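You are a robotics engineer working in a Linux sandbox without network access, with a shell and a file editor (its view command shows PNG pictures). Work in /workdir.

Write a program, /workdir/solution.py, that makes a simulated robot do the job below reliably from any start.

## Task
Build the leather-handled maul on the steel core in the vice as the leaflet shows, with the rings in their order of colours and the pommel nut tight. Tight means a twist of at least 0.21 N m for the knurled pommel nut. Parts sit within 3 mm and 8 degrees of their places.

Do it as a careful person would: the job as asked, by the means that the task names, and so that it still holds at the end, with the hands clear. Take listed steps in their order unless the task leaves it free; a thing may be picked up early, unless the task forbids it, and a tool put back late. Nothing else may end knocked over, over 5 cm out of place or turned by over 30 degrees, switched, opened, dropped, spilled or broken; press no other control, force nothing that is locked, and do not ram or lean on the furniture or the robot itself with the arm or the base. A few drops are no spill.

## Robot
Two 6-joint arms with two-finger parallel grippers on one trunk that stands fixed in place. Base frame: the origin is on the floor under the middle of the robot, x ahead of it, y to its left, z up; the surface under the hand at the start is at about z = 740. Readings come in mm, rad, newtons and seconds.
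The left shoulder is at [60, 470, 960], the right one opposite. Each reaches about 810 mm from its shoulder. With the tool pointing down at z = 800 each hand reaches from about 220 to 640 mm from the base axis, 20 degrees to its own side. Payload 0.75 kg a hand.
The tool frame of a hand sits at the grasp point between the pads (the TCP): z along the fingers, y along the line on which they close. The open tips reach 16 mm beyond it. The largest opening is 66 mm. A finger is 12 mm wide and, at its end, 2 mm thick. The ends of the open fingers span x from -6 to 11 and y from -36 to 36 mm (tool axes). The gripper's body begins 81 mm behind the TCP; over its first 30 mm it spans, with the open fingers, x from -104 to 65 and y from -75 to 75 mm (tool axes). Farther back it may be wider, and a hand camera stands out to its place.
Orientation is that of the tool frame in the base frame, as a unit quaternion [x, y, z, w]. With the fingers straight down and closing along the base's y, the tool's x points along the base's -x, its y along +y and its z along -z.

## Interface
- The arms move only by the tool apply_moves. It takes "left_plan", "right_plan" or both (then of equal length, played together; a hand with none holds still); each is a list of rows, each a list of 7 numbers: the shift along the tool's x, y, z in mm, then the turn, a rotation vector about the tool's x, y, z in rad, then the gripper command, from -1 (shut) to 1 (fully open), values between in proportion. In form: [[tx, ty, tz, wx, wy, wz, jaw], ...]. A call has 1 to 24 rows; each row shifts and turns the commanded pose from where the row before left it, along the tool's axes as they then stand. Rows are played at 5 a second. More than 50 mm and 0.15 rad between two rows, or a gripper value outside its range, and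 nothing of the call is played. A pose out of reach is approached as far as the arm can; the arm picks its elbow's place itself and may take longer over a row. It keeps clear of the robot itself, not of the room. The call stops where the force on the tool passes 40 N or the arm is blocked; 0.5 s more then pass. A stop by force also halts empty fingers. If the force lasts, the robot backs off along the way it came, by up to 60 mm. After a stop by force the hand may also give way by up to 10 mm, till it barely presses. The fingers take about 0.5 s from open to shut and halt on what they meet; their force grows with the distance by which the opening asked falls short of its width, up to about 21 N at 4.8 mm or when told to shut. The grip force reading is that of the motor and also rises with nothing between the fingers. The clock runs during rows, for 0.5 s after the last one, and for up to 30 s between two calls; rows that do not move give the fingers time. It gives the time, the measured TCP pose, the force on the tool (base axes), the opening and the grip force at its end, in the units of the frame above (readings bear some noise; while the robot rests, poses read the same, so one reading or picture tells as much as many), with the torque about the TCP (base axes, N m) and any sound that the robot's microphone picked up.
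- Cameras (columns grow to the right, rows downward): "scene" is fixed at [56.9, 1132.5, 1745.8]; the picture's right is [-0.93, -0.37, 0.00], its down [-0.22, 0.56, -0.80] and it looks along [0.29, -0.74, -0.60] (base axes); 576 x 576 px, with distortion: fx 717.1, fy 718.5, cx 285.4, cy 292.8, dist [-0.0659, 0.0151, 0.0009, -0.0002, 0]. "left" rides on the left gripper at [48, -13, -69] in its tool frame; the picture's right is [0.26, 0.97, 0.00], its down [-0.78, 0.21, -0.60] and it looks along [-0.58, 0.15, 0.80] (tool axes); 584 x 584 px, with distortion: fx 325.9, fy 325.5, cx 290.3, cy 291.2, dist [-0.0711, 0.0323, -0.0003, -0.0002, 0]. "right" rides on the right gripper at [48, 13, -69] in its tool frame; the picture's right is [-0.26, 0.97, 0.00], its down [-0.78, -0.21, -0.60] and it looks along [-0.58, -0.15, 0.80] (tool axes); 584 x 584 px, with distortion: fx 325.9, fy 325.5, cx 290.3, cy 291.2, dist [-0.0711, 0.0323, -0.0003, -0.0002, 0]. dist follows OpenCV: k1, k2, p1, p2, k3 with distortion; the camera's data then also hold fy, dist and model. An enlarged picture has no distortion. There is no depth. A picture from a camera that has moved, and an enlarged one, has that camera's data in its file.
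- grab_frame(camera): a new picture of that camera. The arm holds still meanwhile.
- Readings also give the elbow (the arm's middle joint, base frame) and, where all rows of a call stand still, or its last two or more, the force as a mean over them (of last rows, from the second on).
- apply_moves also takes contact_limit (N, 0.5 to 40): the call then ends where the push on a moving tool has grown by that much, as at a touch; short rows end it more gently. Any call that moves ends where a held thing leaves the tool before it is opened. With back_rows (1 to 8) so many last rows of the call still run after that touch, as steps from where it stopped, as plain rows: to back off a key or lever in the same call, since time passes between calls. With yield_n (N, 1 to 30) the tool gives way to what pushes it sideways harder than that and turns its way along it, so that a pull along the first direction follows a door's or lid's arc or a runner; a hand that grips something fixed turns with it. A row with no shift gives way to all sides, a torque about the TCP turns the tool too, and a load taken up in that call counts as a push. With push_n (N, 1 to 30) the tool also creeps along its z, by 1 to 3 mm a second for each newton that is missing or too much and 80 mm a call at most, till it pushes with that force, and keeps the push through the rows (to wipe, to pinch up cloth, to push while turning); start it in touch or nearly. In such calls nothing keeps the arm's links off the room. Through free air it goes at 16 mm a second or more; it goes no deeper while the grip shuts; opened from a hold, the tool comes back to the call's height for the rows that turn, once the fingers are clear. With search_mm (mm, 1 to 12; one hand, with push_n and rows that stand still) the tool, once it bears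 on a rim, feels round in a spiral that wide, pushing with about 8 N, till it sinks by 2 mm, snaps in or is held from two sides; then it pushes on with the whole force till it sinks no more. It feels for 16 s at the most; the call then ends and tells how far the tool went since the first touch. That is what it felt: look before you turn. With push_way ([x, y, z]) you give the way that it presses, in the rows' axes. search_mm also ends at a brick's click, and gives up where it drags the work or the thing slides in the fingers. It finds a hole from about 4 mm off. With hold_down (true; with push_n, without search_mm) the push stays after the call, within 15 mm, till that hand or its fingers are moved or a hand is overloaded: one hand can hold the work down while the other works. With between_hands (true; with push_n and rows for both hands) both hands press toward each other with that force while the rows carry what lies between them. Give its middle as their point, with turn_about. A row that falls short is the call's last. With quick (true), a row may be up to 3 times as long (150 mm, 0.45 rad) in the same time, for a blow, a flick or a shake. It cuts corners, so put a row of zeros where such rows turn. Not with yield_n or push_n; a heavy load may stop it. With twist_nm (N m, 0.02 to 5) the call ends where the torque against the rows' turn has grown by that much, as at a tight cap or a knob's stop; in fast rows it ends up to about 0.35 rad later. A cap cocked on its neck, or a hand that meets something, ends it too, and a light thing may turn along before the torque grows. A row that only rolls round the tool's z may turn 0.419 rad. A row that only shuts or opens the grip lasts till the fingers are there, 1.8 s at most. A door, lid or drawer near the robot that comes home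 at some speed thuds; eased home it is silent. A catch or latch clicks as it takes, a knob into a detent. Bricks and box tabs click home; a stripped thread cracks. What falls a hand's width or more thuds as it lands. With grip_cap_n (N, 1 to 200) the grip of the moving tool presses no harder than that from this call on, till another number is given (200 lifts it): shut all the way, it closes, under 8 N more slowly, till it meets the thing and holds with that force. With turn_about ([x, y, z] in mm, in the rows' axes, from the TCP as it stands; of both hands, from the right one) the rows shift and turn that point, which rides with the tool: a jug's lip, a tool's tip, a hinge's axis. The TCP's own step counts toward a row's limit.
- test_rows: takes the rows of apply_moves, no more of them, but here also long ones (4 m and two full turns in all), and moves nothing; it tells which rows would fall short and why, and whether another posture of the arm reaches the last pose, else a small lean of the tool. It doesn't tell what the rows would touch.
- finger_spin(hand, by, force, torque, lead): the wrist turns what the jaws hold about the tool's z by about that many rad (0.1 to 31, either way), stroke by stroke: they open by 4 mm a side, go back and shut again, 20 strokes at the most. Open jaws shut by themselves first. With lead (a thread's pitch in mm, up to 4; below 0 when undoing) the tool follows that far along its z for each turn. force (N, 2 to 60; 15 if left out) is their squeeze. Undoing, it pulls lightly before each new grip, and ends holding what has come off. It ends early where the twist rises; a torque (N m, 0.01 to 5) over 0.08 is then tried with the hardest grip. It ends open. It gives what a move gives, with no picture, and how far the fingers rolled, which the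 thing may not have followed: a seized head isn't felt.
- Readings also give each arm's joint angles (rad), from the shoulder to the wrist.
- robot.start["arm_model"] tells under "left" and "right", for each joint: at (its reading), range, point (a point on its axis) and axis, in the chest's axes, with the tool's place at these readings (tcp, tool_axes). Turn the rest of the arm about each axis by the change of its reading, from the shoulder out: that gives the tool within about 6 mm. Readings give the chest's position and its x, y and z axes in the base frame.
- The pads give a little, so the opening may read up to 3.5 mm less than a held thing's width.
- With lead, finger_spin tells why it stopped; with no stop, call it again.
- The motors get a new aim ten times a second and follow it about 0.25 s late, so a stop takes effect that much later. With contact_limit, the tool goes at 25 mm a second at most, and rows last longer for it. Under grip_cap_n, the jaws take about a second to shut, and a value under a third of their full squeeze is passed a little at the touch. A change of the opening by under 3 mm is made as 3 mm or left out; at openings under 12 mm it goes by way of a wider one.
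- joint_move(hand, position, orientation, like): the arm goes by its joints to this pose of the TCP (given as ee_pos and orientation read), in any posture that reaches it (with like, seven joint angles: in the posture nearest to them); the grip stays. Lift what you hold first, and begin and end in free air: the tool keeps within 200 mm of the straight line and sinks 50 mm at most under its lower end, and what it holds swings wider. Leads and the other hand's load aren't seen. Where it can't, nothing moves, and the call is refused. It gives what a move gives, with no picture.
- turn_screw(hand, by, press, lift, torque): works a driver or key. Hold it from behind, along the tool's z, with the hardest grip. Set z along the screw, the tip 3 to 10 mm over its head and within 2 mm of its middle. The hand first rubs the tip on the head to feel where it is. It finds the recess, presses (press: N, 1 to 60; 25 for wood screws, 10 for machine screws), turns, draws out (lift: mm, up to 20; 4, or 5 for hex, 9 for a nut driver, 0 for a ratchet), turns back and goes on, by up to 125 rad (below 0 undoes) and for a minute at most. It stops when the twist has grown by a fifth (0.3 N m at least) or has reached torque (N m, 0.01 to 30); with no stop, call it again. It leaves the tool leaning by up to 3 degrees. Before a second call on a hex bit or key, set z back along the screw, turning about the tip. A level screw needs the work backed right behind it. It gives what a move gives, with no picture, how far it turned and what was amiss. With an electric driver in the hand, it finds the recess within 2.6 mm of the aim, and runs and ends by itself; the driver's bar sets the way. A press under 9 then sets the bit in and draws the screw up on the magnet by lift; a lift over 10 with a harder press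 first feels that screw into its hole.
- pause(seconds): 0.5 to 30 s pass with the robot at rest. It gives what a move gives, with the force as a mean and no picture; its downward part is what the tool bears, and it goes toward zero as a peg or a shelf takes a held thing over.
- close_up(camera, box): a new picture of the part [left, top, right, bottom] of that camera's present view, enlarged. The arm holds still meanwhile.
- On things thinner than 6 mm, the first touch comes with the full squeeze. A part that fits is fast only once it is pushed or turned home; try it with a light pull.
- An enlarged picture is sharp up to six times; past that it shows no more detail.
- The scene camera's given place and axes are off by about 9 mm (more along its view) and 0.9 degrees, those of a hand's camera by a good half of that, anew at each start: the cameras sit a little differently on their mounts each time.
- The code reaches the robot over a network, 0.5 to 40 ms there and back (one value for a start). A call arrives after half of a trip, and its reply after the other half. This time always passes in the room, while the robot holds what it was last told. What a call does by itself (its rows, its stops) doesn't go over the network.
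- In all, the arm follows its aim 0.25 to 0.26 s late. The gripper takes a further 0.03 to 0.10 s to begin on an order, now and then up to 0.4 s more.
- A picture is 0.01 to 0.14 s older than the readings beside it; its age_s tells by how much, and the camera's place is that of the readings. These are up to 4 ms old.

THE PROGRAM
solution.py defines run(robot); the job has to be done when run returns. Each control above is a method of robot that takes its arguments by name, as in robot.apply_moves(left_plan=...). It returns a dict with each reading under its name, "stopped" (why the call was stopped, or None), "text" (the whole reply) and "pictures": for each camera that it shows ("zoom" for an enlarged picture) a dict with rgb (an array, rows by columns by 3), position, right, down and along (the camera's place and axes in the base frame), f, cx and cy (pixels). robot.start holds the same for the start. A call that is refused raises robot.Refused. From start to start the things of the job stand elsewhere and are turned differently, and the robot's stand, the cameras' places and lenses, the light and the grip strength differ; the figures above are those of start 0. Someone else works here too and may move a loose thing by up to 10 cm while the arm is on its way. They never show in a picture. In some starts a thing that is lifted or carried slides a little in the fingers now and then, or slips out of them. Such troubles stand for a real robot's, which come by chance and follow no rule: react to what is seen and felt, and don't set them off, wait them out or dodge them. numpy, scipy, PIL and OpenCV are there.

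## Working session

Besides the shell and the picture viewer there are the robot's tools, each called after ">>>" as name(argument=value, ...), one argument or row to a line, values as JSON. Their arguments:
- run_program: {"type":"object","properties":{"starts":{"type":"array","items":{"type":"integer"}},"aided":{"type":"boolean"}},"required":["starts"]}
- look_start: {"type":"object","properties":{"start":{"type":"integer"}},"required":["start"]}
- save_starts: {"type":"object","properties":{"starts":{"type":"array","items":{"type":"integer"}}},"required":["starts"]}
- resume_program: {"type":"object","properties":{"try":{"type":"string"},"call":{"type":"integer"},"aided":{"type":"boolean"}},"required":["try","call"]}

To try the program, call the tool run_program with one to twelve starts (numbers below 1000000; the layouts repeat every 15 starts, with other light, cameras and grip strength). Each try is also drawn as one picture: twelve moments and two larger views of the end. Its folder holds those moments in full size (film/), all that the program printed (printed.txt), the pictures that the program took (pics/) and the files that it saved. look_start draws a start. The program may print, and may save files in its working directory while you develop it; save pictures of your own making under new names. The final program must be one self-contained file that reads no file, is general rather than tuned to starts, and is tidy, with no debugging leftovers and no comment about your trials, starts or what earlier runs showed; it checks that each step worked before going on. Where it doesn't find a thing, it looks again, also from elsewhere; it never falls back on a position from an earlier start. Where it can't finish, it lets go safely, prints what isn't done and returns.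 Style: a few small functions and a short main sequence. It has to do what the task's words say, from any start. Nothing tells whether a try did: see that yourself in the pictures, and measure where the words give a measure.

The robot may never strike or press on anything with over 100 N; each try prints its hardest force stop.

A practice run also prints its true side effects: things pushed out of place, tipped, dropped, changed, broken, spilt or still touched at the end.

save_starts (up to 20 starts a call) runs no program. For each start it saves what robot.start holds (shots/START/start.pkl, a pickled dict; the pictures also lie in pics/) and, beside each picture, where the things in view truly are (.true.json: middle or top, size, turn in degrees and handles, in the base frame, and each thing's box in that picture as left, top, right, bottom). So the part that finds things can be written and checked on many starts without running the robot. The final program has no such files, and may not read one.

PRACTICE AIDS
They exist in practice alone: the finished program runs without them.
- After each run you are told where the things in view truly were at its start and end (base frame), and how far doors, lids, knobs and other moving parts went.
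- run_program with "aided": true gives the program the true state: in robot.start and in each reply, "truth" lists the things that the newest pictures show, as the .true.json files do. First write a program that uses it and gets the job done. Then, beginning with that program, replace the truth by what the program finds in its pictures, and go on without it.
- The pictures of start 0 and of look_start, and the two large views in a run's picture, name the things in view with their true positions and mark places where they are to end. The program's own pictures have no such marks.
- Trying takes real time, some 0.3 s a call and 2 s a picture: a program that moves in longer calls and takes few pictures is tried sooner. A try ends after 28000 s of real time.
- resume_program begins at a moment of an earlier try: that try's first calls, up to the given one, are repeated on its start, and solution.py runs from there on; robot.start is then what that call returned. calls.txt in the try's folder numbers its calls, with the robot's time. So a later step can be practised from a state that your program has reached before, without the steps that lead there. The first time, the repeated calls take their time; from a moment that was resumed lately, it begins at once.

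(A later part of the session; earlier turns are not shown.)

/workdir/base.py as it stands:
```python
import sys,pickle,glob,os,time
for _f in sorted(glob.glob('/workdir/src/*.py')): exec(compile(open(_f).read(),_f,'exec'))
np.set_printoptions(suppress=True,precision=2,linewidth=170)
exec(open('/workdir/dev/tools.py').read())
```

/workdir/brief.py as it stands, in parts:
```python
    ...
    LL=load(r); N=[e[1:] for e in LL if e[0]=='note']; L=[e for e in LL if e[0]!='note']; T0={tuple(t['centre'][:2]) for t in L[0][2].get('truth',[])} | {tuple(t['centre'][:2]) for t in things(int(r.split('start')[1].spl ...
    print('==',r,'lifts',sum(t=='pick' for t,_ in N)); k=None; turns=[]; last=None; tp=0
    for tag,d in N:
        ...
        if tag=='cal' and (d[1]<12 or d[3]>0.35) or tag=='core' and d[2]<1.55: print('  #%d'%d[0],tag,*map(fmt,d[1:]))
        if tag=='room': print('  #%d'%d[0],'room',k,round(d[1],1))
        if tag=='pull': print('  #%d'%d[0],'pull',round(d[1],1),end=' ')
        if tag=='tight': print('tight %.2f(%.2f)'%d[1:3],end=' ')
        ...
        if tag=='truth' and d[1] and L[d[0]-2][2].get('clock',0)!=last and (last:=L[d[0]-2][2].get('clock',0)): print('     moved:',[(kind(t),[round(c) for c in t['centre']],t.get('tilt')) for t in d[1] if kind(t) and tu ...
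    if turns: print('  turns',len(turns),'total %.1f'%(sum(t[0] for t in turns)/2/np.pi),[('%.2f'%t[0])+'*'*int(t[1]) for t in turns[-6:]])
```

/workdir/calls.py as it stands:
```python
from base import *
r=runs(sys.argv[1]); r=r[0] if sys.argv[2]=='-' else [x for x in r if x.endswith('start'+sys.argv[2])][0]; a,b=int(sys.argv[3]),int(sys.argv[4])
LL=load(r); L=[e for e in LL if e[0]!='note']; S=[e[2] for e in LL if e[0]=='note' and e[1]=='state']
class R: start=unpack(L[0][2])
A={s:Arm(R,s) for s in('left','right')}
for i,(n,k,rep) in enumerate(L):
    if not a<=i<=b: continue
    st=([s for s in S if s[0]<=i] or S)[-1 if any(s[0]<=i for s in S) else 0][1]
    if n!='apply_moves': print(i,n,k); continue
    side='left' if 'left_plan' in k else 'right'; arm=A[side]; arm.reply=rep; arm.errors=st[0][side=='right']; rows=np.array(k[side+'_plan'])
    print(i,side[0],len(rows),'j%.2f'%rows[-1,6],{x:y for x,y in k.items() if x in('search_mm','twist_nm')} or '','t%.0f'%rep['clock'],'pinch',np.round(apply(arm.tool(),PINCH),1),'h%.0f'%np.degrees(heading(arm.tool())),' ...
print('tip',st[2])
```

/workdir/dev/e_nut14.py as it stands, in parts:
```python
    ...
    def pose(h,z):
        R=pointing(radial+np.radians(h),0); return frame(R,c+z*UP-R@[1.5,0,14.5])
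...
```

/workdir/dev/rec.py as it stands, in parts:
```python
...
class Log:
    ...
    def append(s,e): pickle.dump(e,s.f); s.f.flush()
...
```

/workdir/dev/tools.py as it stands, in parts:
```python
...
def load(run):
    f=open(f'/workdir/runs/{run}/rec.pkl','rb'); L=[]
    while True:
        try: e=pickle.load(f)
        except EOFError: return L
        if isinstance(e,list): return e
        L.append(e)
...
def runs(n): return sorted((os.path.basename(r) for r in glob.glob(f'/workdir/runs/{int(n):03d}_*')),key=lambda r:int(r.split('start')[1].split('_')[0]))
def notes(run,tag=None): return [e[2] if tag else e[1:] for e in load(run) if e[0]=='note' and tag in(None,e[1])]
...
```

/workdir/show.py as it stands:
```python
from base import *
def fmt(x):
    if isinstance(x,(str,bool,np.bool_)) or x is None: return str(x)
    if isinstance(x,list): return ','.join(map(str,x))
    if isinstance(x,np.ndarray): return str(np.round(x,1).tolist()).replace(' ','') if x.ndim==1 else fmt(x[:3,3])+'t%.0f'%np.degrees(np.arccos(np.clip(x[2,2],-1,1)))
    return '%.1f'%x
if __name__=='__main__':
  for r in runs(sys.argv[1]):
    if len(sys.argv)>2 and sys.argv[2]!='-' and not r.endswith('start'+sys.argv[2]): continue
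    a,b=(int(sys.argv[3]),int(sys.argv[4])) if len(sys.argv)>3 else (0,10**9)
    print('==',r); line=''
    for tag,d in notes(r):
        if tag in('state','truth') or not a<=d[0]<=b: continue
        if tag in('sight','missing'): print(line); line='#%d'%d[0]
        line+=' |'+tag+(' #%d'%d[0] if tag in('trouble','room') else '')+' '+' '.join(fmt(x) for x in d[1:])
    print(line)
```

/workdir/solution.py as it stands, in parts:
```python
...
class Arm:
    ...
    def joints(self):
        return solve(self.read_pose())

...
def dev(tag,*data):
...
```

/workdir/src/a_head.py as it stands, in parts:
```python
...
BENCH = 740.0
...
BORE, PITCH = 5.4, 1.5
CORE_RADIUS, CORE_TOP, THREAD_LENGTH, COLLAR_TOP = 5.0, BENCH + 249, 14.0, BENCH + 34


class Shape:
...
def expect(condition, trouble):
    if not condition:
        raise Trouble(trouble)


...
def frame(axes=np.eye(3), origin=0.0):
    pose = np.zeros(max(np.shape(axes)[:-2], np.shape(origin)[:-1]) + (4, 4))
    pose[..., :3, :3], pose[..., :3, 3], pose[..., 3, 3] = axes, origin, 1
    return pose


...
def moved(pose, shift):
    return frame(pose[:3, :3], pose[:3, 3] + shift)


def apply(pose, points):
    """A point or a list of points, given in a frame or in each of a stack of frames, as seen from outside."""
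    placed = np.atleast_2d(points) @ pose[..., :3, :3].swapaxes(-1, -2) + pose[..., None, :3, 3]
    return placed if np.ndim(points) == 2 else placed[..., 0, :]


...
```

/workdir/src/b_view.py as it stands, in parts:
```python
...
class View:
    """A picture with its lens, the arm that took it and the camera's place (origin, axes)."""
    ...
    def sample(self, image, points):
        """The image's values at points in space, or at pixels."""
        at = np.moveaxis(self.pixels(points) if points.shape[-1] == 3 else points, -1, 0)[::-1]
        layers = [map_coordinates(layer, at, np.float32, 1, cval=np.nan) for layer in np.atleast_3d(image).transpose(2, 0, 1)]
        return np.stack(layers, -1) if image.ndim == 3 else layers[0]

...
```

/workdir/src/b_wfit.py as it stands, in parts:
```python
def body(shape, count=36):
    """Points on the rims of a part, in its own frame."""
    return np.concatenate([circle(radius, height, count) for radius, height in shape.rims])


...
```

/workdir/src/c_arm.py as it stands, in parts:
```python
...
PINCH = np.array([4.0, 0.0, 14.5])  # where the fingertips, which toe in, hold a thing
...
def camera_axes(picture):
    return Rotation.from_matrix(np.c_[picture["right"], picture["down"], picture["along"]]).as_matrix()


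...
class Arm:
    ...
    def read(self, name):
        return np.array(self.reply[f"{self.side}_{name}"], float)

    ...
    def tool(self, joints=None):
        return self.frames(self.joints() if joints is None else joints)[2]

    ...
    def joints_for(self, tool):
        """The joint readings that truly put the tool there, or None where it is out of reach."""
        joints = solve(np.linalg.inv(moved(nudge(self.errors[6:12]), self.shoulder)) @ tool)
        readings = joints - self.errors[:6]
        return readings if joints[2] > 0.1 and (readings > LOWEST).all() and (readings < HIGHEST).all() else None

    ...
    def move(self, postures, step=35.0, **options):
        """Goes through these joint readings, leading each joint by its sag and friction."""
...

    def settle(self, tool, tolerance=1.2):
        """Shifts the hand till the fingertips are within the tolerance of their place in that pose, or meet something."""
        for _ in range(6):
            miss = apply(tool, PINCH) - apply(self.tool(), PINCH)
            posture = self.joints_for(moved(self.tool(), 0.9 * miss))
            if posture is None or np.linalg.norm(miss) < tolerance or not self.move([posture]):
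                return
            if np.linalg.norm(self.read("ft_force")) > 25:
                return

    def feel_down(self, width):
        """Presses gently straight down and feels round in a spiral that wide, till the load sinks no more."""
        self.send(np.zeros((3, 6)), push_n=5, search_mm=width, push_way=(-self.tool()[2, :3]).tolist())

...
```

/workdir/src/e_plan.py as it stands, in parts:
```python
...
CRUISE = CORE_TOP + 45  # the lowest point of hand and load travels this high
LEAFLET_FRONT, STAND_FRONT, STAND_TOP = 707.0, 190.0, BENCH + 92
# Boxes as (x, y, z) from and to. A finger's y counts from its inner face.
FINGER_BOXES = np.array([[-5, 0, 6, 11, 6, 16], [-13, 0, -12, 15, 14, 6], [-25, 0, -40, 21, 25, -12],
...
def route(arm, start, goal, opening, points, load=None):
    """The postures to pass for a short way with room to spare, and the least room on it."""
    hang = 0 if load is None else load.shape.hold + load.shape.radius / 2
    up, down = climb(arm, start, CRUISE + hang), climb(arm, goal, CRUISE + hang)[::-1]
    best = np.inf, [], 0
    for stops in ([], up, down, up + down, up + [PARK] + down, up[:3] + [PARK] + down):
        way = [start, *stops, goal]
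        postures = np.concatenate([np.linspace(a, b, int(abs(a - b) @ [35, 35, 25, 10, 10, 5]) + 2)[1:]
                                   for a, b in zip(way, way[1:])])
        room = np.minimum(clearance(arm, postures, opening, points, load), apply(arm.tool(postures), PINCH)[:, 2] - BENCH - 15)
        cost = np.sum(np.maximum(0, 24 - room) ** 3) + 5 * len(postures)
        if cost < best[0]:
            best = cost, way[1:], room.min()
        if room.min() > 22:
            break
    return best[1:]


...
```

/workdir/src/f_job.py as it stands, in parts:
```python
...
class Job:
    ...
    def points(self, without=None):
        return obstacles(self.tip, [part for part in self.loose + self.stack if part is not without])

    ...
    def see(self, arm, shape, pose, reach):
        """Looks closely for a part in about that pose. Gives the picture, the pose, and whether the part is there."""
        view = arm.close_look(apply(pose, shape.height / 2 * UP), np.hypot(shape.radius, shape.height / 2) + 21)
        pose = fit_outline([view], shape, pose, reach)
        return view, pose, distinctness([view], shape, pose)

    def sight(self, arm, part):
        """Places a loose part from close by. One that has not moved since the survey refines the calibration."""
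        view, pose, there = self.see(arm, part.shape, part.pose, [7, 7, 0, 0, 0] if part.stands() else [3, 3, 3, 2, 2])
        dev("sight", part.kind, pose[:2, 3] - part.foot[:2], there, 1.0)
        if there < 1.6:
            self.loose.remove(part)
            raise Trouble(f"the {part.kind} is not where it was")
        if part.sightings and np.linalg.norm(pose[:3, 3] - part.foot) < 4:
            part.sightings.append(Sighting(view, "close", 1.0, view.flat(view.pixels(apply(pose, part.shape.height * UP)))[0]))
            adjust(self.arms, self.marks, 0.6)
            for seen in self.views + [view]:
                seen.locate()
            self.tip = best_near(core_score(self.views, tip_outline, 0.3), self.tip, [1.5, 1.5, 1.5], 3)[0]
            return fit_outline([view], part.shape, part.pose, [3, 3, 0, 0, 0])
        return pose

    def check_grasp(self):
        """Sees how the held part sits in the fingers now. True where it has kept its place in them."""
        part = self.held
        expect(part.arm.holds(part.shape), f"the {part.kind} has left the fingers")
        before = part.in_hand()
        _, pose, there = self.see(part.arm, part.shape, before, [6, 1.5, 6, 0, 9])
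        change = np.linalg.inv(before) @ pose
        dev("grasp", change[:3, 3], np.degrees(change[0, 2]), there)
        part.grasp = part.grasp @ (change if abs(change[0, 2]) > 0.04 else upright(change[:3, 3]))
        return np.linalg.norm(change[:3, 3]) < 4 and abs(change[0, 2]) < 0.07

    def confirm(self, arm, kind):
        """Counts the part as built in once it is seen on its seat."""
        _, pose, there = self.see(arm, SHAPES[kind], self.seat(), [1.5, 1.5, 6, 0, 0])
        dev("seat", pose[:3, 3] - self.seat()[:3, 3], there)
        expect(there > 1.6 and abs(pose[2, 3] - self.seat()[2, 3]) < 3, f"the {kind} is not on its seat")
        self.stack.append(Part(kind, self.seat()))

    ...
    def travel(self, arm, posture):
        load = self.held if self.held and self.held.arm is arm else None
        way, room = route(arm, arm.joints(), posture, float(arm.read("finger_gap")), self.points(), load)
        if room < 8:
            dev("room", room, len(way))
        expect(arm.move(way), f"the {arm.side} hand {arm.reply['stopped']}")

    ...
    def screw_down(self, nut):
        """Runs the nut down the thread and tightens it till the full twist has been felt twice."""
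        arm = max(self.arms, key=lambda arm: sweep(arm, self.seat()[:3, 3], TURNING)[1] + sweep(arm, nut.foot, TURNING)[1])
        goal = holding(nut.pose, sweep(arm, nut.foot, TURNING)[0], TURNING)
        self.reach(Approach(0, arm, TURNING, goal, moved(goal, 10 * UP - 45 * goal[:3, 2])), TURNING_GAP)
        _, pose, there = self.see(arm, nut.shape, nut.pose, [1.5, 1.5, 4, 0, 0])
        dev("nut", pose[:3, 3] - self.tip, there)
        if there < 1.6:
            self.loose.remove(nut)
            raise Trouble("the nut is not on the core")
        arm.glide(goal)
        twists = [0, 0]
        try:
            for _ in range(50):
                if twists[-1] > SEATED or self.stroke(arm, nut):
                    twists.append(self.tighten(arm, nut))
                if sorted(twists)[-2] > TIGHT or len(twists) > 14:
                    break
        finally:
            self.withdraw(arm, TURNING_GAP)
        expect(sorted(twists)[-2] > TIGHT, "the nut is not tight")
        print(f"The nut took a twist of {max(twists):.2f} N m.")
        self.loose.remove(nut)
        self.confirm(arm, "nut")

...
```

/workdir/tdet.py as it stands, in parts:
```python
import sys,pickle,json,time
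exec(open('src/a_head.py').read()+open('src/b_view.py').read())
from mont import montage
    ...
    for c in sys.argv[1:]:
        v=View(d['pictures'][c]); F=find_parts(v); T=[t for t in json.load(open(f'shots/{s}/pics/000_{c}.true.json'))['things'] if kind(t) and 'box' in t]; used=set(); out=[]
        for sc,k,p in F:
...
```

>>> run_program(
  starts=[15,16,19,20,22,25],
  aided=true,
)

```text
start 15: the program ran to its end; ended at 1070 s after 421 calls; force stops 0; side effects: none; picture: runs/045_start15/film.png
truly, at the start (base frame, mm): wide brass washer middle [306.0, 114.0, 744.0], turned -59.0 degrees; maul head middle [439.0, 413.0, 775.0], turned -57.0 degrees; tapered brass ferrule middle [582.0, -34.0, 748.0], turned -111.0 degrees; leather handle ring middle [398.0, -26.0, 747.0], turned 73.0 degrees; leather handle ring middle [331.0, -34.0, 747.0], turned 64.0 degrees; leather handle ring middle [639.0, 68.0, 747.0], turned -12.0 degrees; leather handle ring middle [486.0, 289.0, 747.0], turned -86.0 degrees; leather handle ring middle [625.0, 275.0, 747.0], turned -153.0 degrees; leather handle ring middle [374.0, 268.0, 747.0], turned 91.0 degrees; leather handle ring middle [496.0, -56.0, 747.0], turned -60.0 degrees; steel butt ring middle [384.0, 61.0, 745.0], turned 169.0 degrees; knurled pommel nut middle [547.0, 134.0, 751.0], turned -38.0 degrees; dog collar middle [440.0, -512.0, 755.0], turned -90.0 degrees
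truly, at the end (base frame, mm): wide brass washer middle [465.0, 120.0, 778.0], turned 16.0 degrees; maul head middle [465.0, 120.0, 818.0], turned -30.0 degrees; tapered brass ferrule middle [465.0, 120.0, 861.0], turned -138.0 degrees; leather handle ring middle [465.0, 120.0, 959.0], turned 93.0 degrees; leather handle ring middle [465.0, 120.0, 890.0], turned 92.0 degrees; leather handle ring middle [465.0, 120.0, 932.0], turned -13.0 degrees; leather handle ring middle [465.0, 120.0, 918.0], turned -55.0 degrees; leather handle ring middle [465.0, 120.0, 904.0], turned -173.0 degrees; leather handle ring middle [465.0, 120.0, 945.0], turned 99.0 degrees; leather handle ring middle [465.0, 120.0, 876.0], turned -124.0 degrees; steel butt ring middle [465.0, 120.0, 971.0], turned 150.0 degrees; knurled pommel nut middle [465.0, 120.0, 988.0], turned -15.0 degrees; dog collar middle [440.0, -512.0, 755.0], turned -90.0 degrees
The nut took a twist of 0.33 N m.
The maul is built and its nut is tight.

start 16: the program ran to its end; ended at 1154 s after 490 calls; force stops 0; side effects: none; picture: runs/045_start16/film.png
truly, at the start (base frame, mm): wide brass washer middle [367.0, 208.0, 744.0], turned 120.0 degrees; maul head middle [463.0, 350.0, 775.0], turned -81.0 degrees; tapered brass ferrule middle [370.0, -83.0, 748.0], turned -142.0 degrees; leather handle ring middle [461.0, -103.0, 747.0], turned -51.0 degrees; leather handle ring middle [567.0, 393.0, 747.0], turned 90.0 degrees; leather handle ring middle [540.0, 101.0, 747.0], turned 168.0 degrees; leather handle ring middle [271.0, 242.0, 747.0], turned -169.0 degrees; leather handle ring middle [364.0, 374.0, 747.0], turned 55.0 degrees; leather handle ring middle [439.0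, 57.0, 747.0], turned 95.0 degrees; leather handle ring middle [612.0, 78.0, 747.0], turned -28.0 degrees; steel butt ring middle [561.0, 196.0, 745.0], turned -43.0 degrees; knurled pommel nut middle [628.0, -45.0, 751.0], turned -172.0 degrees
truly, at the end (base frame, mm): wide brass washer middle [465.0, 170.0, 778.0], turned -178.0 degrees; maul head middle [465.0, 170.0, 818.0], turned -88.0 degrees; tapered brass ferrule middle [465.0, 170.0, 861.0], turned -118.0 degrees; leather handle ring middle [465.0, 170.0, 876.0], turned 5.0 degrees; leather handle ring middle [465.0, 170.0, 890.0], turned 61.0 degrees; leather handle ring middle [465.0, 170.0, 904.0], turned 107.0 degrees; leather handle ring middle [465.0, 170.0, 918.0], turned -109.0 degrees; leather handle ring middle [465.0, 170.0, 932.0], turned 85.0 degrees; leather handle ring middle [465.0, 170.0, 946.0], turned 25.0 degrees; leather handle ring middle [465.0, 170.0, 959.0], turned 2.0 degrees; steel butt ring middle [465.0, 170.0, 971.0], turned 11.0 degrees; knurled pommel nut middle [465.0, 170.0, 988.0], turned -156.0 degrees; dog collar middle [440.0, -462.0, 755.0], turned -90.0 degrees
The nut took a twist of 0.44 N m.
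The maul is built and its nut is tight.

start 19: the program ran to its end; ended at 1043 s after 438 calls; force stops 0; side effects: none; picture: runs/045_start19/film.png
truly, at the start (base frame, mm): wide brass washer middle [471.0, -274.0, 744.0], turned 51.0 degrees; maul head middle [378.0, -83.0, 775.0], turned -91.0 degrees; tapered brass ferrule middle [598.0, -354.0, 748.0], turned 166.0 degrees; leather handle ring middle [374.0, 11.0, 747.0], turned 60.0 degrees; leather handle ring middle [471.0, 238.0, 747.0], turned 162.0 degrees; leather handle ring middle [285.0, -374.0, 747.0], turned 52.0 degrees; leather handle ring middle [623.0, -247.0, 747.0], turned -59.0 degrees; leather handle ring middle [455.0, 90.0, 747.0], turned -97.0 degrees; leather handle ring middle [486.0, -413.0, 747.0], turned 111.0 degrees; leather handle ring middle [576.0, -103.0, 747.0], turned -98.0 degrees; steel butt ring middle [549.0, -231.0, 745.0], turned -39.0 degrees; knurled pommel nut middle [352.0, -294.0, 751.0], turned 48.0 degrees
truly, at the end (base frame, mm): wide brass washer middle [465.0, -130.0, 778.0], turned 91.0 degrees; maul head middle [465.0, -130.0, 818.0], turned -109.0 degrees; tapered brass ferrule middle [466.0, -130.0, 861.0], turned -115.0 degrees; leather handle ring middle [465.0, -130.0, 876.0], turned 99.0 degrees; leather handle ring middle [465.0, -130.0, 945.0], turned 139.0 degrees; leather handle ring middle [465.0, -130.0, 932.0], turned 42.0 degrees; leather handle ring middle [465.0, -130.0, 918.0], turned -40.0 degrees; leather handle ring middle [465.0, -130.0, 904.0], turned -119.0 degrees; leather handle ring middle [465.0, -130.0, 890.0], turned 99.0 degrees; leather handle ring middle [465.0, -130.0, 959.0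], turned -155.0 degrees; steel butt ring middle [465.0, -130.0, 971.0], turned -39.0 degrees; knurled pommel nut middle [465.0, -130.0, 988.0], turned 37.0 degrees
The nut took a twist of 0.38 N m.
The maul is built and its nut is tight.

start 20: the program ran to its end; ended at 1134 s after 486 calls; force stops 0; side effects: none; picture: runs/045_start20/film.png
truly, at the start (base frame, mm): wide brass washer middle [287.0, 90.0, 744.0], turned -167.0 degrees; maul head middle [363.0, 292.0, 775.0], turned 152.0 degrees; tapered brass ferrule middle [657.0, -313.0, 748.0], turned -48.0 degrees; leather handle ring middle [312.0, -204.0, 747.0], turned 169.0 degrees; leather handle ring middle [368.0, -110.0, 747.0], turned 159.0 degrees; leather handle ring middle [489.0, -283.0, 747.0], turned 6.0 degrees; leather handle ring middle [531.0, -124.0, 747.0], turned 39.0 degrees; leather handle ring middle [461.0, 126.0, 747.0], turned -143.0 degrees; leather handle ring middle [561.0, 34.0, 747.0], turned -94.0 degrees; leather handle ring middle [410.0, 68.0, 747.0], turned 86.0 degrees; steel butt ring middle [454.0, -170.0, 745.0], turned 140.0 degrees; knurled pommel nut middle [401.0, -30.0, 751.0], turned 148.0 degrees
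truly, at the end (base frame, mm): wide brass washer middle [464.0, -30.0, 778.0], turned -128.0 degrees; maul head middle [465.0, -30.0, 818.0], turned 150.0 degrees; tapered brass ferrule middle [464.0, -30.0, 861.0], turned 34.0 degrees; leather handle ring middle [465.0, -30.0, 876.0], turned -172.0 degrees; leather handle ring middle [465.0, -30.0, 890.0], turned 148.0 degrees; leather handle ring middle [465.0, -30.0, 932.0], turned 0.0 degrees; leather handle ring middle [465.0, -30.0, 918.0], turned 7.0 degrees; leather handle ring middle [465.0, -30.0, 904.0], turned -116.0 degrees; leather handle ring middle [465.0, -30.0, 946.0], turned -65.0 degrees; leather handle ring middle [465.0, -30.0, 959.0], turned 54.0 degrees; steel butt ring middle [465.0, -30.0, 971.0], turned -174.0 degrees; knurled pommel nut middle [465.0, -30.0, 988.0], turned 138.0 degrees
The nut took a twist of 0.36 N m.
The maul is built and its nut is tight.

start 22: the program ran to its end; ended at 1888 s after 845 calls; force stops 0; side effects: none; picture: runs/045_start22/film.png
truly, at the start (base frame, mm): wide brass washer middle [540.0, 137.0, 744.0], turned -46.0 degrees; maul head middle [319.0, -93.0, 775.0], turned -51.0 degrees; tapered brass ferrule middle [392.0, 27.0, 748.0], turned -54.0 degrees; leather handle ring middle [266.0, -162.0, 747.0], turned -85.0 degrees; leather handle ring middle [366.0, -219.0, 747.0], turned 30.0 degrees; leather handle ring middle [561.0, 55.0, 747.0], turned 100.0 degrees; leather handle ring middle [600.0, -112.0, 747.0], turned 45.0 degrees; leather handle ring middle [342.0, 128.0, 747.0], turned 157.0 degrees; leather handle ring middle [514.0, -15.0, 747.0], turned -48.0 degrees; leather handle ring middle [628.0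, -255.0, 747.0], turned -168.0 degrees; steel butt ring middle [438.0, -465.0, 745.0], turned 20.0 degrees; knurled pommel nut middle [581.0, -177.0, 751.0], turned -170.0 degrees
truly, at the end (base frame, mm): wide brass washer middle [465.0, -130.0, 778.0], turned -88.0 degrees; maul head middle [465.0, -130.0, 818.0], turned -107.0 degrees; tapered brass ferrule middle [465.0, -130.0, 861.0], turned -63.0 degrees; leather handle ring middle [465.0, -130.0, 959.0], turned -149.0 degrees; leather handle ring middle [465.0, -130.0, 890.0], turned 80.0 degrees; leather handle ring middle [465.0, -130.0, 932.0], turned 47.0 degrees; leather handle ring middle [465.0, -130.0, 918.0], turned 44.0 degrees; leather handle ring middle [465.0, -130.0, 904.0], turned 136.0 degrees; leather handle ring middle [465.0, -130.0, 945.0], turned -9.0 degrees; leather handle ring middle [465.0, -130.0, 876.0], turned 153.0 degrees; steel butt ring middle [465.0, -130.0, 971.0], turned 140.0 degrees; knurled pommel nut middle [465.0, -130.0, 988.0], turned 69.0 degrees
Trouble: the right hand stopped in row 9 (right hand): the held thing left the tool; the commanded pose is now the measured one.
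Trouble: the fingers did not close on the brown ring.
Trouble: the right hand stopped in row 4 (right hand): the held thing left the tool; the commanded pose is now the measured one.
The nut took a twist of 0.29 N m.
The maul is built and its nut is tight.

start 25: the program ran to its end; ended at 1122 s after 493 calls; force stops 1, the hardest at 40 N; side effects: none; picture: runs/045_start25/film.png
truly, at the start (base frame, mm): wide brass washer middle [320.0, -202.0, 744.0], turned 174.0 degrees; maul head middle [532.0, -239.0, 775.0], turned -41.0 degrees; tapered brass ferrule middle [394.0, -203.0, 748.0], turned -158.0 degrees; leather handle ring middle [616.0, -56.0, 747.0], turned 173.0 degrees; leather handle ring middle [489.0, 68.0, 747.0], turned 71.0 degrees; leather handle ring middle [502.0, 0.0, 747.0], turned 87.0 degrees; leather handle ring middle [379.0, 161.0, 747.0], turned -96.0 degrees; leather handle ring middle [542.0, 127.0, 747.0], turned -111.0 degrees; leather handle ring middle [440.0, -359.0, 747.0], turned 123.0 degrees; leather handle ring middle [568.0, -5.0, 747.0], turned -123.0 degrees; steel butt ring middle [383.0, -89.0, 745.0], turned -59.0 degrees; knurled pommel nut middle [521.0, -332.0, 751.0], turned 173.0 degrees
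truly, at the end (base frame, mm): wide brass washer middle [465.0, -130.0, 778.0], turned -97.0 degrees; maul head middle [465.0, -130.0, 818.0], turned -94.0 degrees; tapered brass ferrule middle [465.0, -130.0, 861.0], turned -97.0 degrees; leather handle ring middle [465.0, -130.0, 876.0], turned -167.0 degrees; leather handle ring middle [465.0, -130.0, 890.0], turned 50.0 degrees; leather handle ring middle [465.0, -130.0, 904.0], turned 85.0 degrees; leather handle ring middle [465.0, -130.0, 918.0], turned -77.0 degrees; leather handle ring middle [465.0, -130.0, 932.0], turned -102.0 degrees; leather handle ring middle [465.0, -130.0, 946.0], turned 91.0 degrees; leather handle ring middle [465.0, -130.0, 959.0], turned -106.0 degrees; steel butt ring middle [465.0, -130.0, 971.0], turned -37.0 degrees; knurled pommel nut middle [465.0, -130.0, 988.0], turned -171.0 degrees
The nut took a twist of 0.39 N m.
The maul is built and its nut is tight.
```

```bash
cd /workdir && python brief.py 45 | cut -c1-220
```

```text
== 045_start15 lifts 12
  #158 grasp black ring [-2.1  0.   0.7] 10deg 3.2
  #307 pull 0.6 tight 0.33(0.05) tight 0.33(0.05)   turns 20 total 6.0 ['1.92', '1.92', '1.92', '1.92', '1.92', '0.93*']
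== 045_start16 lifts 14
  #62 put 0.3 [330.6,28.7,741.0] 0.5
  #80 grasp washer [ 1.2  0.9 -3.7] 14deg 3.0
  #86 in washer [10.9 -0.1 -1.2]
  #88 room washer 3.9
  #338 put 0.1 [330.4,150.5,739.9] 0.5
  #359 pull 0.2 tight 0.44(0.06) tight 0.35(0.07)   turns 20 total 6.0 ['1.93', '1.92', '1.93', '1.92', '1.92', '1.24*']
== 045_start19 lifts 12
  #122 in brown ring [ 5.  -7.   0.8]
  #238 grasp black ring [-4.7 -0.2  0.7] 2deg 1.9
  #303 pull 0.2 tight 0.03(0.08) tight 0.30(0.05) tight 0.38(0.05)   turns 20 total 5.9 ['1.92', '1.92', '1.92', '1.92', '1.92', '0.74*']
== 045_start20 lifts 12
  #250 grasp teal ring [-1.6  0.   0.5] 9deg 2.4
  #322 grasp butt ring [-0.8  0.1  0.4] 6deg 2.3
  #346 pull 0.3 tight 0.32(0.10) tight 0.36(0.08)   turns 22 total 6.0 ['1.74', '1.74', '1.74', '1.82', '1.92', '0.68*']
== 045_start22 lifts 18
  #90 grasp head [-0.3  0.1 -4.8] 1deg 2.3
  #111 TROUBLE ferrule 6.1s after grip [ 396.  -14. 1065.] stopped in row 9 (right hand): the held thing left the tool; the comma
     moved: [('ferrule', [392, -3, 748], 0)]
     moved: [('ferrule', [392, -3, 748], 0)]
  #164 found ferrule [396.2,-4.5,740.0]t0
  #190 TROUBLE brown ring 0.0s after grip [ 624. -262.  760.] None
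     moved: [('brown ring', [659, -346, 747], 0)]
     moved: [('brown ring', [659, -346, 747], 0)]
  #243 found brown ring [661.1,-348.9,740.0]t0
  #383 grasp black ring [-1.7 -0.   0.3] 8deg 2.8
  #438 TROUBLE nut 5.1s after grip [ 565. -198.  909.] stopped in row 4 (right hand): the held thing left the tool; the comma
     moved: [('nut', [522, -175, 751], 180)]
     moved: [('nut', [522, -175, 751], 180)]
  #491 found nut [524.4,-176.6,762.7]t180
  #504 grasp nut [ 2.  -0.1 -6. ] 3deg 4.5
  #507 put 123.3 [328.1,-25.8,762.4] 0.5
     moved: [('nut', [328, -3, 751], 180)]
  #559 found nut [332.5,-3.6,763.7]t180
  #574 put 72.0 [319.8,92.3,767.1] 12.0
     moved: [('nut', [298, 101, 754], 90)]
  #625 found nut [313.8,102.2,755.0]t91
  #640 put 23.7 [292.2,-166.9,746.4] 0.5
     moved: [('nut', [291, -165, 751], 0)]
  #691 found nut [294.2,-166.1,740.0]t0
  #708 pull 0.3 tight 0.26(0.09) tight 0.29(0.07)   turns 20 total 6.0 ['1.92', '1.90', '1.92', '1.91', '1.92', '1.18*']
== 045_start25 lifts 12
  #76 sight head [4.1 3.1] 4.6
  #98 sight ferrule [3.4 2. ] 2.8
  #121 seat ferrule [0.8 0.5 2.1] 2.2
  #215 in red ring [ 7. -1.  1.]
  #217 room red ring 8.0
  #307 grasp brown ring [-1.8 -0.5  0.5] 15deg 1.9
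  #353 pull -0.1 tight 0.38(0.07) tight 0.39(0.07)   turns 20 total 6.0 ['1.92', '1.92', '1.92', '1.92', '1.92', '1.26*']
```

```bash
cd /workdir && python - <<'E'
from base import *
r='045_start25'; L=[e for e in load(r) if e[0]!='note']
for i,e in enumerate(L):
    if e[2].get('stopped') and 'force' in e[2]['stopped']: print(i,e[2]['stopped'])
for t,d in notes(r):
    if t in('cal','core'): print(t,d)
import json
ims=[]
for s in list(range(15))+[17,33,49]:
    fs=glob.glob(f'shots/{s}/pics/*scene*.png'); 
    if not fs: continue
    T=json.load(open(fs[0].replace('.png','.true.json'))); T=T if isinstance(T,list) else T.get('things',T)
    b=[t for t in T if 'maul leaflet' in t['name']]
    if not b: continue
    l,t,rr,bb=[int(x) for x in b[0]['box']]; im=cv2.imread(fs[0])[max(t,0):bb,max(l,0):rr]; ims.append(cv2.resize(im,(150,190),interpolation=cv2.INTER_CUBIC))
print(len(ims)); ims+=[ims[0]*0]*(-len(ims)%9); cv2.imwrite('v/m.png',np.vstack([np.hstack(ims[i:i+9]) for i in range(0,len(ims),9)]))
E
python show.py 45 25 48 130 | cut -c1-420
```

```text
109 stopped in row 1 (right hand): the force on the tool passed its limit at 40 N (the readings are from after the stop); the commanded pose is now the measured one
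cal (48, 12, 150, np.float64(0.22091968702290932), np.float64(0.6180612595337913))
core (48, array([ 461.02, -128.59,  989.15]), np.float32(1.7463455))
0
== 045_start25
 |cal 12.0 150.0 0.2 0.6 |core [461.0,-128.6,989.1] 1.7
#51 |sight washer [0.6,0.1] 3.0 1.0 |pick r 50.0 [0.8,0.0,-0.5] -0.9 |grasp [-1.3,-0.2,-0.1] -0.1 4.6 |at [0.2,0.5,3.2] |in [0.7,0.8,-59.2] |grasp [-1.0,0.3,0.2] 4.0 2.7 |end 1.3  |seat [0.3,0.4,1.4] 3.6
#76 |sight head [4.1,3.1] 4.6 1.0 |pick r 50.0 [0.2,0.0,-1.0] -1.7 |grasp [-2.7,-0.2,0.1] 1.5 1.9 |at [0.7,-1.0,3.6] |in [2.6,0.3,-37.0] |grasp [-1.8,0.2,0.8] 3.1 2.8 |short 5.9 |end 0.8  |seat [2.4,1.3,1.3] 3.3
#98 |sight ferrule [3.4,2.0] 2.8 1.0 |pick r 46.0 [3.3,0.0,-1.7] -1.5 |grasp [2.6,-0.4,0.5] -1.0 2.9 |at [-0.9,-0.2,4.4] |in [0.8,1.0,-74.8] |grasp [0.5,0.3,-0.1] -0.9 2.2 |end 2.1  |seat [0.8,0.5,2.1] 2.2
#124 |sight brown ring [-0.2,0.1] 2.4 1.0 |pick r 40.0 [2.9,0.0,-0.2] -1.2Traceback (most recent call last):
  File "<stdin>", line 16, in <module>
IndexError: list index out of range
```

```bash
cd /workdir && python calls.py 45 25 98 113 | cut -c1-200; python - <<'E'
import json,glob
f=glob.glob('/workdir/shots/0/**/*scene*.true.json',recursive=True); print(f); T=json.load(open(f[0])); print(type(T)); 
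for t in (T if isinstance(T,list) else T.get('things',T)): print(str(t)[:200]) if 'leaf' in str(t) else None
E
```

```text
98 close_up {'camera': 'right', 'box': [154, 6, 374, 226]}
99 r 8 j0.70  t221 pinch [ 392.5 -203.6  752.5] h9 F [-1. -2.  2.] M [-0.02  0.    0.02] gap 55.9 g0  
100 r 4 j0.70  t222 pinch [ 394.1 -201.3  751.9] h9 F [-1. -1.  1.] M [ 0.03 -0.01  0.03] gap 55.9 g0  
101 r 4 j0.70  t224 pinch [ 392.1 -200.   749.5] h9 F [-1. -2.  1.] M [-0.03  0.11  0.07] gap 55.9 g0  
102 r 4 j0.70  t225 pinch [ 392.2 -196.7  745.8] h10 F [-3. -1.  5.] M [-0.12  0.05 -0.05] gap 55.9 g0  
103 r 4 j0.70  t226 pinch [ 392.3 -196.6  745.8] h11 F [-2.  2.  5.] M [-0.04 -0.03  0.04] gap 55.3 g0  
104 r 4 j0.70  t228 pinch [ 392.2 -196.5  745.7] h11 F [-3.  2.  8.] M [-0.22  0.04 -0.06] gap 55.6 g0  
105 r 4 j0.70  t229 pinch [ 392.1 -196.9  745.8] h11 F [-2.  4.  6.] M [-0.18  0.04 -0.02] gap 55.4 g0  
106 r 4 j0.70  t230 pinch [ 392.  -197.   745.7] h12 F [-2.  4.  7.] M [-0.2   0.03 -0.04] gap 55.3 g0  
107 r 4 j0.70  t232 pinch [ 391.9 -197.1  745.7] h12 F [-5.  4. 10.] M [-0.25  0.04 -0.09] gap 55.3 g0  
108 r 4 j0.70  t233 pinch [ 391.5 -197.2  745.6] h13 F [-6.  4. 10.] M [-0.25  0.04 -0.11] gap 55.1 g0  
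109 r 3 j-1.00  t234 pinch [ 397.8 -207.   745.9] h11 F [-0. -1.  2.] M [-0.19 -0.1  -0.06] gap 42.5 g33 stopped in row 1 (right hand): the force on the tool passed its limit at 40 N (the readings are
110 r 6 j-1.00  t235 pinch [ 391.2 -190.6  768. ] h11 F [ 1.  0. -4.] M [-0.03  0.01 -0.01] gap 42.5 g32  
111 r 7 j-1.00  t237 pinch [ 357.2 -207.4  810.5] h10 F [ 1.  2. -4.] M [0.   0.06 0.03] gap 42.5 g33  
112 r 24 j-1.00  t243 pinch [ 415.4 -143.6 1028.2] h58 F [-3. -2. -3.] M [ 0.02 -0.03 -0.06] gap 42.5 g32  
113 r 8 j-1.00  t245 pinch [ 463.4 -128.3 1019.3] h71 F [-0.  0.  0.] M [-0.09  0.07  0.03] gap 42.5 g33  
tip [ 460.96 -128.2   989.04]
['/workdir/shots/0/pics/000_scene.true.json']
<class 'dict'>
```

```bash
cd /workdir && cat > picks.py <<'E'
from base import *
S={}
for n in sys.argv[1:]:
  for r in runs(n):
    LL=load(r); L=[e for e in LL if e[0]!='note']; k=None
    for _,t,d in [e for e in LL if e[0]=='note']:
        if t=='sight': k=d[1]; i0=d[0]
        if t=='pick':
            s={'l':'left','r':'right'}[d[1]]; a,b=L[d[0]-1][2],L[d[0]][2]
            S.setdefault(k,[]).append((a[s+'_ft_force'][2],b[s+'_ft_force'][2],np.linalg.norm(b[s+'_ft_force']),d[0]-i0,d[2],d[3][2]))
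for k,v in S.items():
    v=np.array(v); print(k,len(v),'Fz before',np.percentile(v[:,0],[10,50,90,100]).round(),'after',np.percentile(v[:,1],[10,50,90,100]).round(),'|F|',np.percentile(v[:,2],[50,90,100]).round(),'calls',np.percentile(v[:,3],[50,90,100]),'tilt',np.percentile(v[:,4],[10,50,90]))
E
python picks.py 39 40 42 45; python - <<'E'
import json
T=json.load(open('/workdir/shots/0/pics/000_scene.true.json')); print(T.keys()); 
for k,v in T.items(): print(k,str(v)[:300])
E
```

```text
washer 23 Fz before [1. 2. 4. 6.] after [2. 3. 5. 6.] |F| [4. 5. 6.] calls [4.  6.6 8. ] tilt [50. 50. 50.]
head 23 Fz before [1. 2. 2. 2.] after [0. 2. 4. 5.] |F| [3. 5. 5.] calls [4. 5. 7.] tilt [50. 50. 50.]
ferrule 23 Fz before [ 1.  2.  5. 10.] after [2. 3. 5. 6.] |F| [4. 6. 6.] calls [ 5.   9.8 11. ] tilt [40. 46. 50.]
brown ring 48 Fz before [-1.  1.  2.  4.] after [0. 2. 3. 4.] |F| [3. 6. 9.] calls [ 5.   8.3 15. ] tilt [20. 40. 50.]
black ring 45 Fz before [-2.  1.  2.  3.] after [-0.  2.  4.  5.] |F| [3. 6. 8.] calls [ 5.  9. 15.] tilt [24. 30. 46.]
teal ring 48 Fz before [-2.  1.  2.  3.] after [0. 1. 4. 5.] |F| [3. 6. 7.] calls [ 4.  9. 11.] tilt [20. 30. 50.]
red ring 22 Fz before [-1.  1.  2.  2.] after [1. 1. 4. 5.] |F| [3. 7. 7.] calls [ 5.5 10.  15. ] tilt [20. 30. 49.]
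butt ring 25 Fz before [-0.  1.  3.  4.] after [0. 2. 5. 8.] |F| [4. 6. 8.] calls [5.  8.6 9. ] tilt [20.  20.  43.6]
nut 29 Fz before [-2.  2.  2.  3.] after [0. 2. 4. 5.] |F| [4. 6. 8.] calls [4. 7. 9.] tilt [20. 35. 50.]
dict_keys(['time_s', 'things'])
time_s 0.0
things [{'name': 'wide brass washer', 'centre': [306.0, 114.0, 744.0], 'size': [48.0, 48.0, 9.0], 'yaw': -59.0, 'tilt': 0, 'foot_top_z': [740.0, 749.0], 'box': [344, 376, 368, 395]}, {'name': 'maul head', 'centre': [439.0, 413.0, 775.0], 'size': [54.0, 54.0, 70.0], 'yaw': -57.0, 'tilt': 0, 'foot_top_z': [7
```

```bash
cd /workdir && python - <<'E'
p='src/c_arm.py'; s=open(p).read()
a=s.index("    def settle(self"); b=s.index("    def feel_down(")
s=s[:a]+'''    def settle(self, tool, tolerance):
        """Shifts the hand till the fingertips are about at their place in that pose, easing off what they bear on."""
        for _ in range(6):
            miss = apply(tool, PINCH) - apply(self.tool(), PINCH)
            if self.read("ft_force")[2] > 6:
                miss[2] = tolerance
            posture = self.joints_for(moved(self.tool(), 0.9 * miss))
            if posture is None or np.linalg.norm(miss) < tolerance or not self.move([posture]):
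                return

'''+s[b:]
open(p,'w').write(s)
E
grep -n "settle(" src/*.py | cut -c1-130; python - <<'E'
from base import *
ims=[]
for s in list(range(15))+[17,33,49]:
    try: st=pickle.load(open(f'shots/{s}/start.pkl','rb'))
    except Exception: continue
    p=st['pictures']['scene']; y=[120,170,20,-30,-130,-30,-30,-130,20,20,-130,-130,170,-30,-130][s%15]
    class A:
        def camera(j): return frame(camera_axes(p),np.array(p['position']))
    v=View(p,A,None); zz,yy=np.meshgrid(np.linspace(130,-130,200),np.linspace(110,-110,130),indexing='ij')
    P=np.stack([784+0.4*zz,y+yy,873+zz],-1); ims.append(np.uint8(np.nan_to_num(v.sample(v.rgb,P)))[...,::-1])
print(len(ims)); ims+=[ims[0]*0]*(-len(ims)%9); cv2.imwrite('v/m.png',np.vstack([np.hstack(ims[i:i+9]) for i in range(0,len(ims),9)]))
E
```

```text
src/c_arm.py:141:    def settle(self, tool, tolerance):
src/f_job.py:181:            arm.settle(pose, tolerance)
src/f_job.py:208:        arm.settle(goal, 1.5)
src/f_job.py:251:        arm.settle(above, 1.5)
src/f_job.py:304:        arm.settle(holding(upright(foot), first, TURNING), 1.5)
18
```

View /workdir/v/m.png

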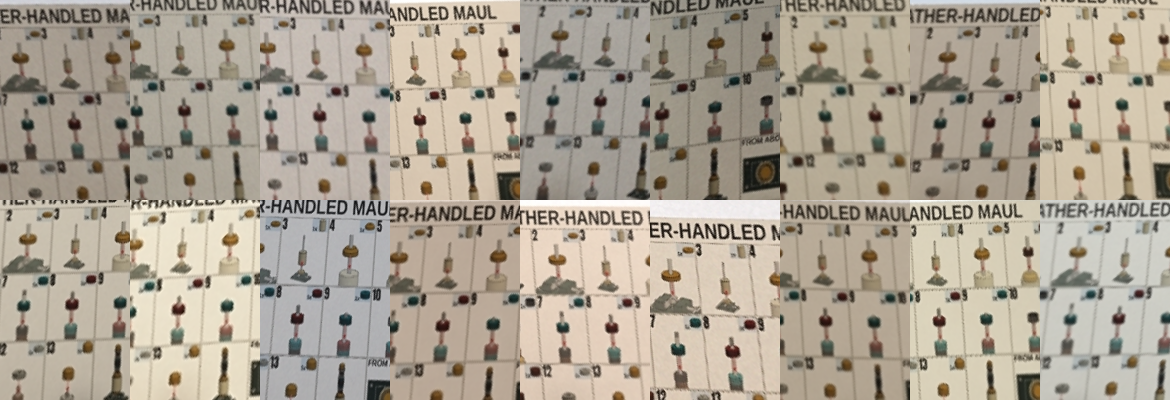

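```bash
cd /workdir && python - <<'E'
import re
def edit(p,*pairs):
    s=open(p).read()
    for a,b in pairs:
        assert a in s,(p,a)
        s=s.replace(a,b)
    open(p,'w').write(s)
edit('src/e_plan.py',
('LEAFLET_FRONT, STAND_FRONT, STAND_TOP = 707.0, 190.0, BENCH + 92\n',''),
('    """The postures to pass for a short way with room to spare, and the least room on it."""','    """The postures to pass for a short way with room to spare."""'),
('''    best = np.inf, [], 0
''','''    best, least = None, np.inf
'''),
('''        if cost < best[0]:
            best = cost, way[1:], room.min()
        if room.min() > 22:
            break
    return best[1:]
''','''        if cost < least:
            best, least = way[1:], cost
            dev("route", room.min())
        if room.min() > 22:
            break
    return best
'''))
edit('src/a_head.py',
('''COLLAR_TOP = 5.0, BENCH + 249, 14.0, BENCH + 34
''','''COLLAR_TOP = 5.0, BENCH + 249, 14.0, BENCH + 34
STAND_FRONT, STAND_TOP, LEAFLET_FRONT = 190.0, BENCH + 92, 707.0  # the free bench lies between stand and leaflets
'''))
edit('src/f_job.py',
('''        way, room = route(arm, arm.joints(), posture, float(arm.read("finger_gap")), self.points(), load)
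        if room < 8:
            dev("room", room, len(way))
''','''        way = route(arm, arm.joints(), posture, float(arm.read("finger_gap")), self.points(), load)
'''),
('''        _, pose, there = self.see(arm, nut.shape, nut.pose, [1.5, 1.5, 4, 0, 0])
        dev("nut", pose[:3, 3] - self.tip, there)
        if there < 1.6:
''','''        if self.see(arm, nut.shape, nut.pose, [1.5, 1.5, 4, 0, 0])[2] < DISTINCT:
'''),
('if there < 1.6:','if there < DISTINCT:'),('expect(there > 1.6 and','expect(there > DISTINCT and'),
('''        _, pose, there = self.see(part.arm, part.shape, before, [6, 1.5, 6, 0, 9])
        change = np.linalg.inv(before) @ pose
        dev("grasp", change[:3, 3], np.degrees(change[0, 2]), there)
''','''        change = np.linalg.inv(before) @ self.see(part.arm, part.shape, before, [6, 1.5, 6, 0, 9])[1]
        dev("grasp", change[:3, 3], np.degrees(change[0, 2]), 0)
'''))
edit('src/b_wfit.py',
('def body(shape, count=36):','DISTINCT = 1.6  # a part is taken to be there where its outline fits so many times better than beside it\n\n\ndef body(shape, count=36):'))
edit('brief.py',("        if tag=='room': print('  #%d'%d[0],'room',k,round(d[1],1))\n","        if tag=='route': rooms[d[0]]=(k,round(d[1],1))\n"),
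("turns=[]; last=None","turns=[]; rooms={}; last=None"),("    if turns:","    print('  room',{i:v for i,v in rooms.items() if v[1]<6},end=' ')\n    if turns:"))
E
cat > strip.py <<'E'
import glob,re,ast
s=''.join(open(f).read() for f in sorted(glob.glob('/workdir/src/*.py')))
s=''.join(l for l in s.splitlines(True) if not re.match(r'\s*dev\(',l)).rstrip()+'\n'
ast.parse(s); assert 'dev(' not in s
open('/workdir/solution.py','w').write(s)
E
python strip.py; awk 'length>120{print FILENAME":"FNR": "$0}' solution.py; python -m pyflakes solution.py 2>&1 | head; python -m pycodestyle --max-line-length=120 solution.py 2>&1 | head -5; grep -n -B3 -A1 "^DISTINCT\|^MARK" solution.py
```

```text
solution.py:138:         layers = [map_coordinates(layer, at, np.float32, 1, cval=np.nan) for layer in np.atleast_3d(image).transpose(2, 0, 1)]
solution.py:143:         return np.sqrt(np.linalg.norm(np.nan_to_num(self.sample(self.rgb, outer) - self.sample(self.rgb, inner)), axis=-1))
solution.py:196:         grid = np.stack(np.meshgrid(*[np.linspace(-r, r, count if r else 1) for r in reach]), -1).reshape(-1, len(reach))
solution.py:207:         inside, outside = (view.sample(view.rgb, tops[:, None] + circle(BORE + side, 0, 32)).max(2) for side in (-rim, rim))
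solution.py:331:     bend = np.arccos(np.clip((x * x + y * y + z * z - UPPER_ARM ** 2 - FOREARM ** 2) / (2 * UPPER_ARM * FOREARM), -1, 1))
solution.py:432:             shift, angle = 8 * np.linalg.norm(rows_through(np.linspace(commands[-1], goal, 9)).reshape(8, 2, 3), axis=2).max(0)
solution.py:520:         parts.append(Part(kind, upright(np.median(feet[group], axis=0)), [s for s, inside in zip(pool, group) if inside]))
solution.py:567:     walls = [[0, way * (CORE_RADIUS + side), -depth] for way in (-1, 1) for depth in np.linspace(2, THREAD_LENGTH - 1, 10)]
solution.py:632:     grid = np.stack(np.meshgrid(np.arange(STAND_FRONT - 10, LEAFLET_FRONT, 5.0), np.arange(-600, 600, 5.0), BENCH + np.arange(4, 60, 6.0)), -1)
solution.py:679:         worth = np.array([(share_marked([view], near).mean() - share_marked([view], around).mean()) * view.scale(near[0]) ** 0.5
solution.py:684:         if there > most and share_marked(views, apply(pose, inside)).mean() > 0.2 and STAND_FRONT + 10 < pose[0, 3] < LEAFLET_FRONT - 35:
solution.py:730:         room = np.min([room, *(LEAFLET_FRONT + 0.4 * (z - BENCH) - x), *np.maximum(x - STAND_FRONT, z - STAND_TOP)], axis=0)
solution.py:772:         postures.append(next((joints for joints in above if joints is not None and abs(joints - postures[-1]).max() < 0.8),
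solution.py:786:         room = np.minimum(clearance(arm, postures, opening, points, load), apply(arm.tool(postures), PINCH)[:, 2] - BENCH - 15)
solution.py:909:             part.sightings.append(Sighting(view, "close", 1.0, view.flat(view.pixels(apply(pose, part.shape.height * UP)))[0]))
solution.py:964:         then, now = (cheapest(picks(self.arms, part, TILTS, obstacles(self.tip, others))) for others in (built + left, left))
solution.py:984:             ways = [approach(part.arm, upright(spot), part.grasp @ np.linalg.inv(rest), 45, 0, part.shape.opening, points)
solution.py:1159:         arm = max(self.arms, key=lambda arm: sweep(arm, self.seat()[:3, 3], TURNING)[1] + sweep(arm, nut.foot, TURNING)[1])
python3.13: No module named pyflakes
python3.13: No module named pycodestyle
241-    return [Sighting(view, kind, score, view.flat(view.pixels(top))[0]) for score, kind, top in kept]
242-
243-
244:DISTINCT = 1.6  # a part is taken to be there where its outline fits so many times better than beside it
245-
--
606-
607-# ---------------------------------------------------------------- finding a part that has gone astray
608-
609:MARK = 120
610-
```

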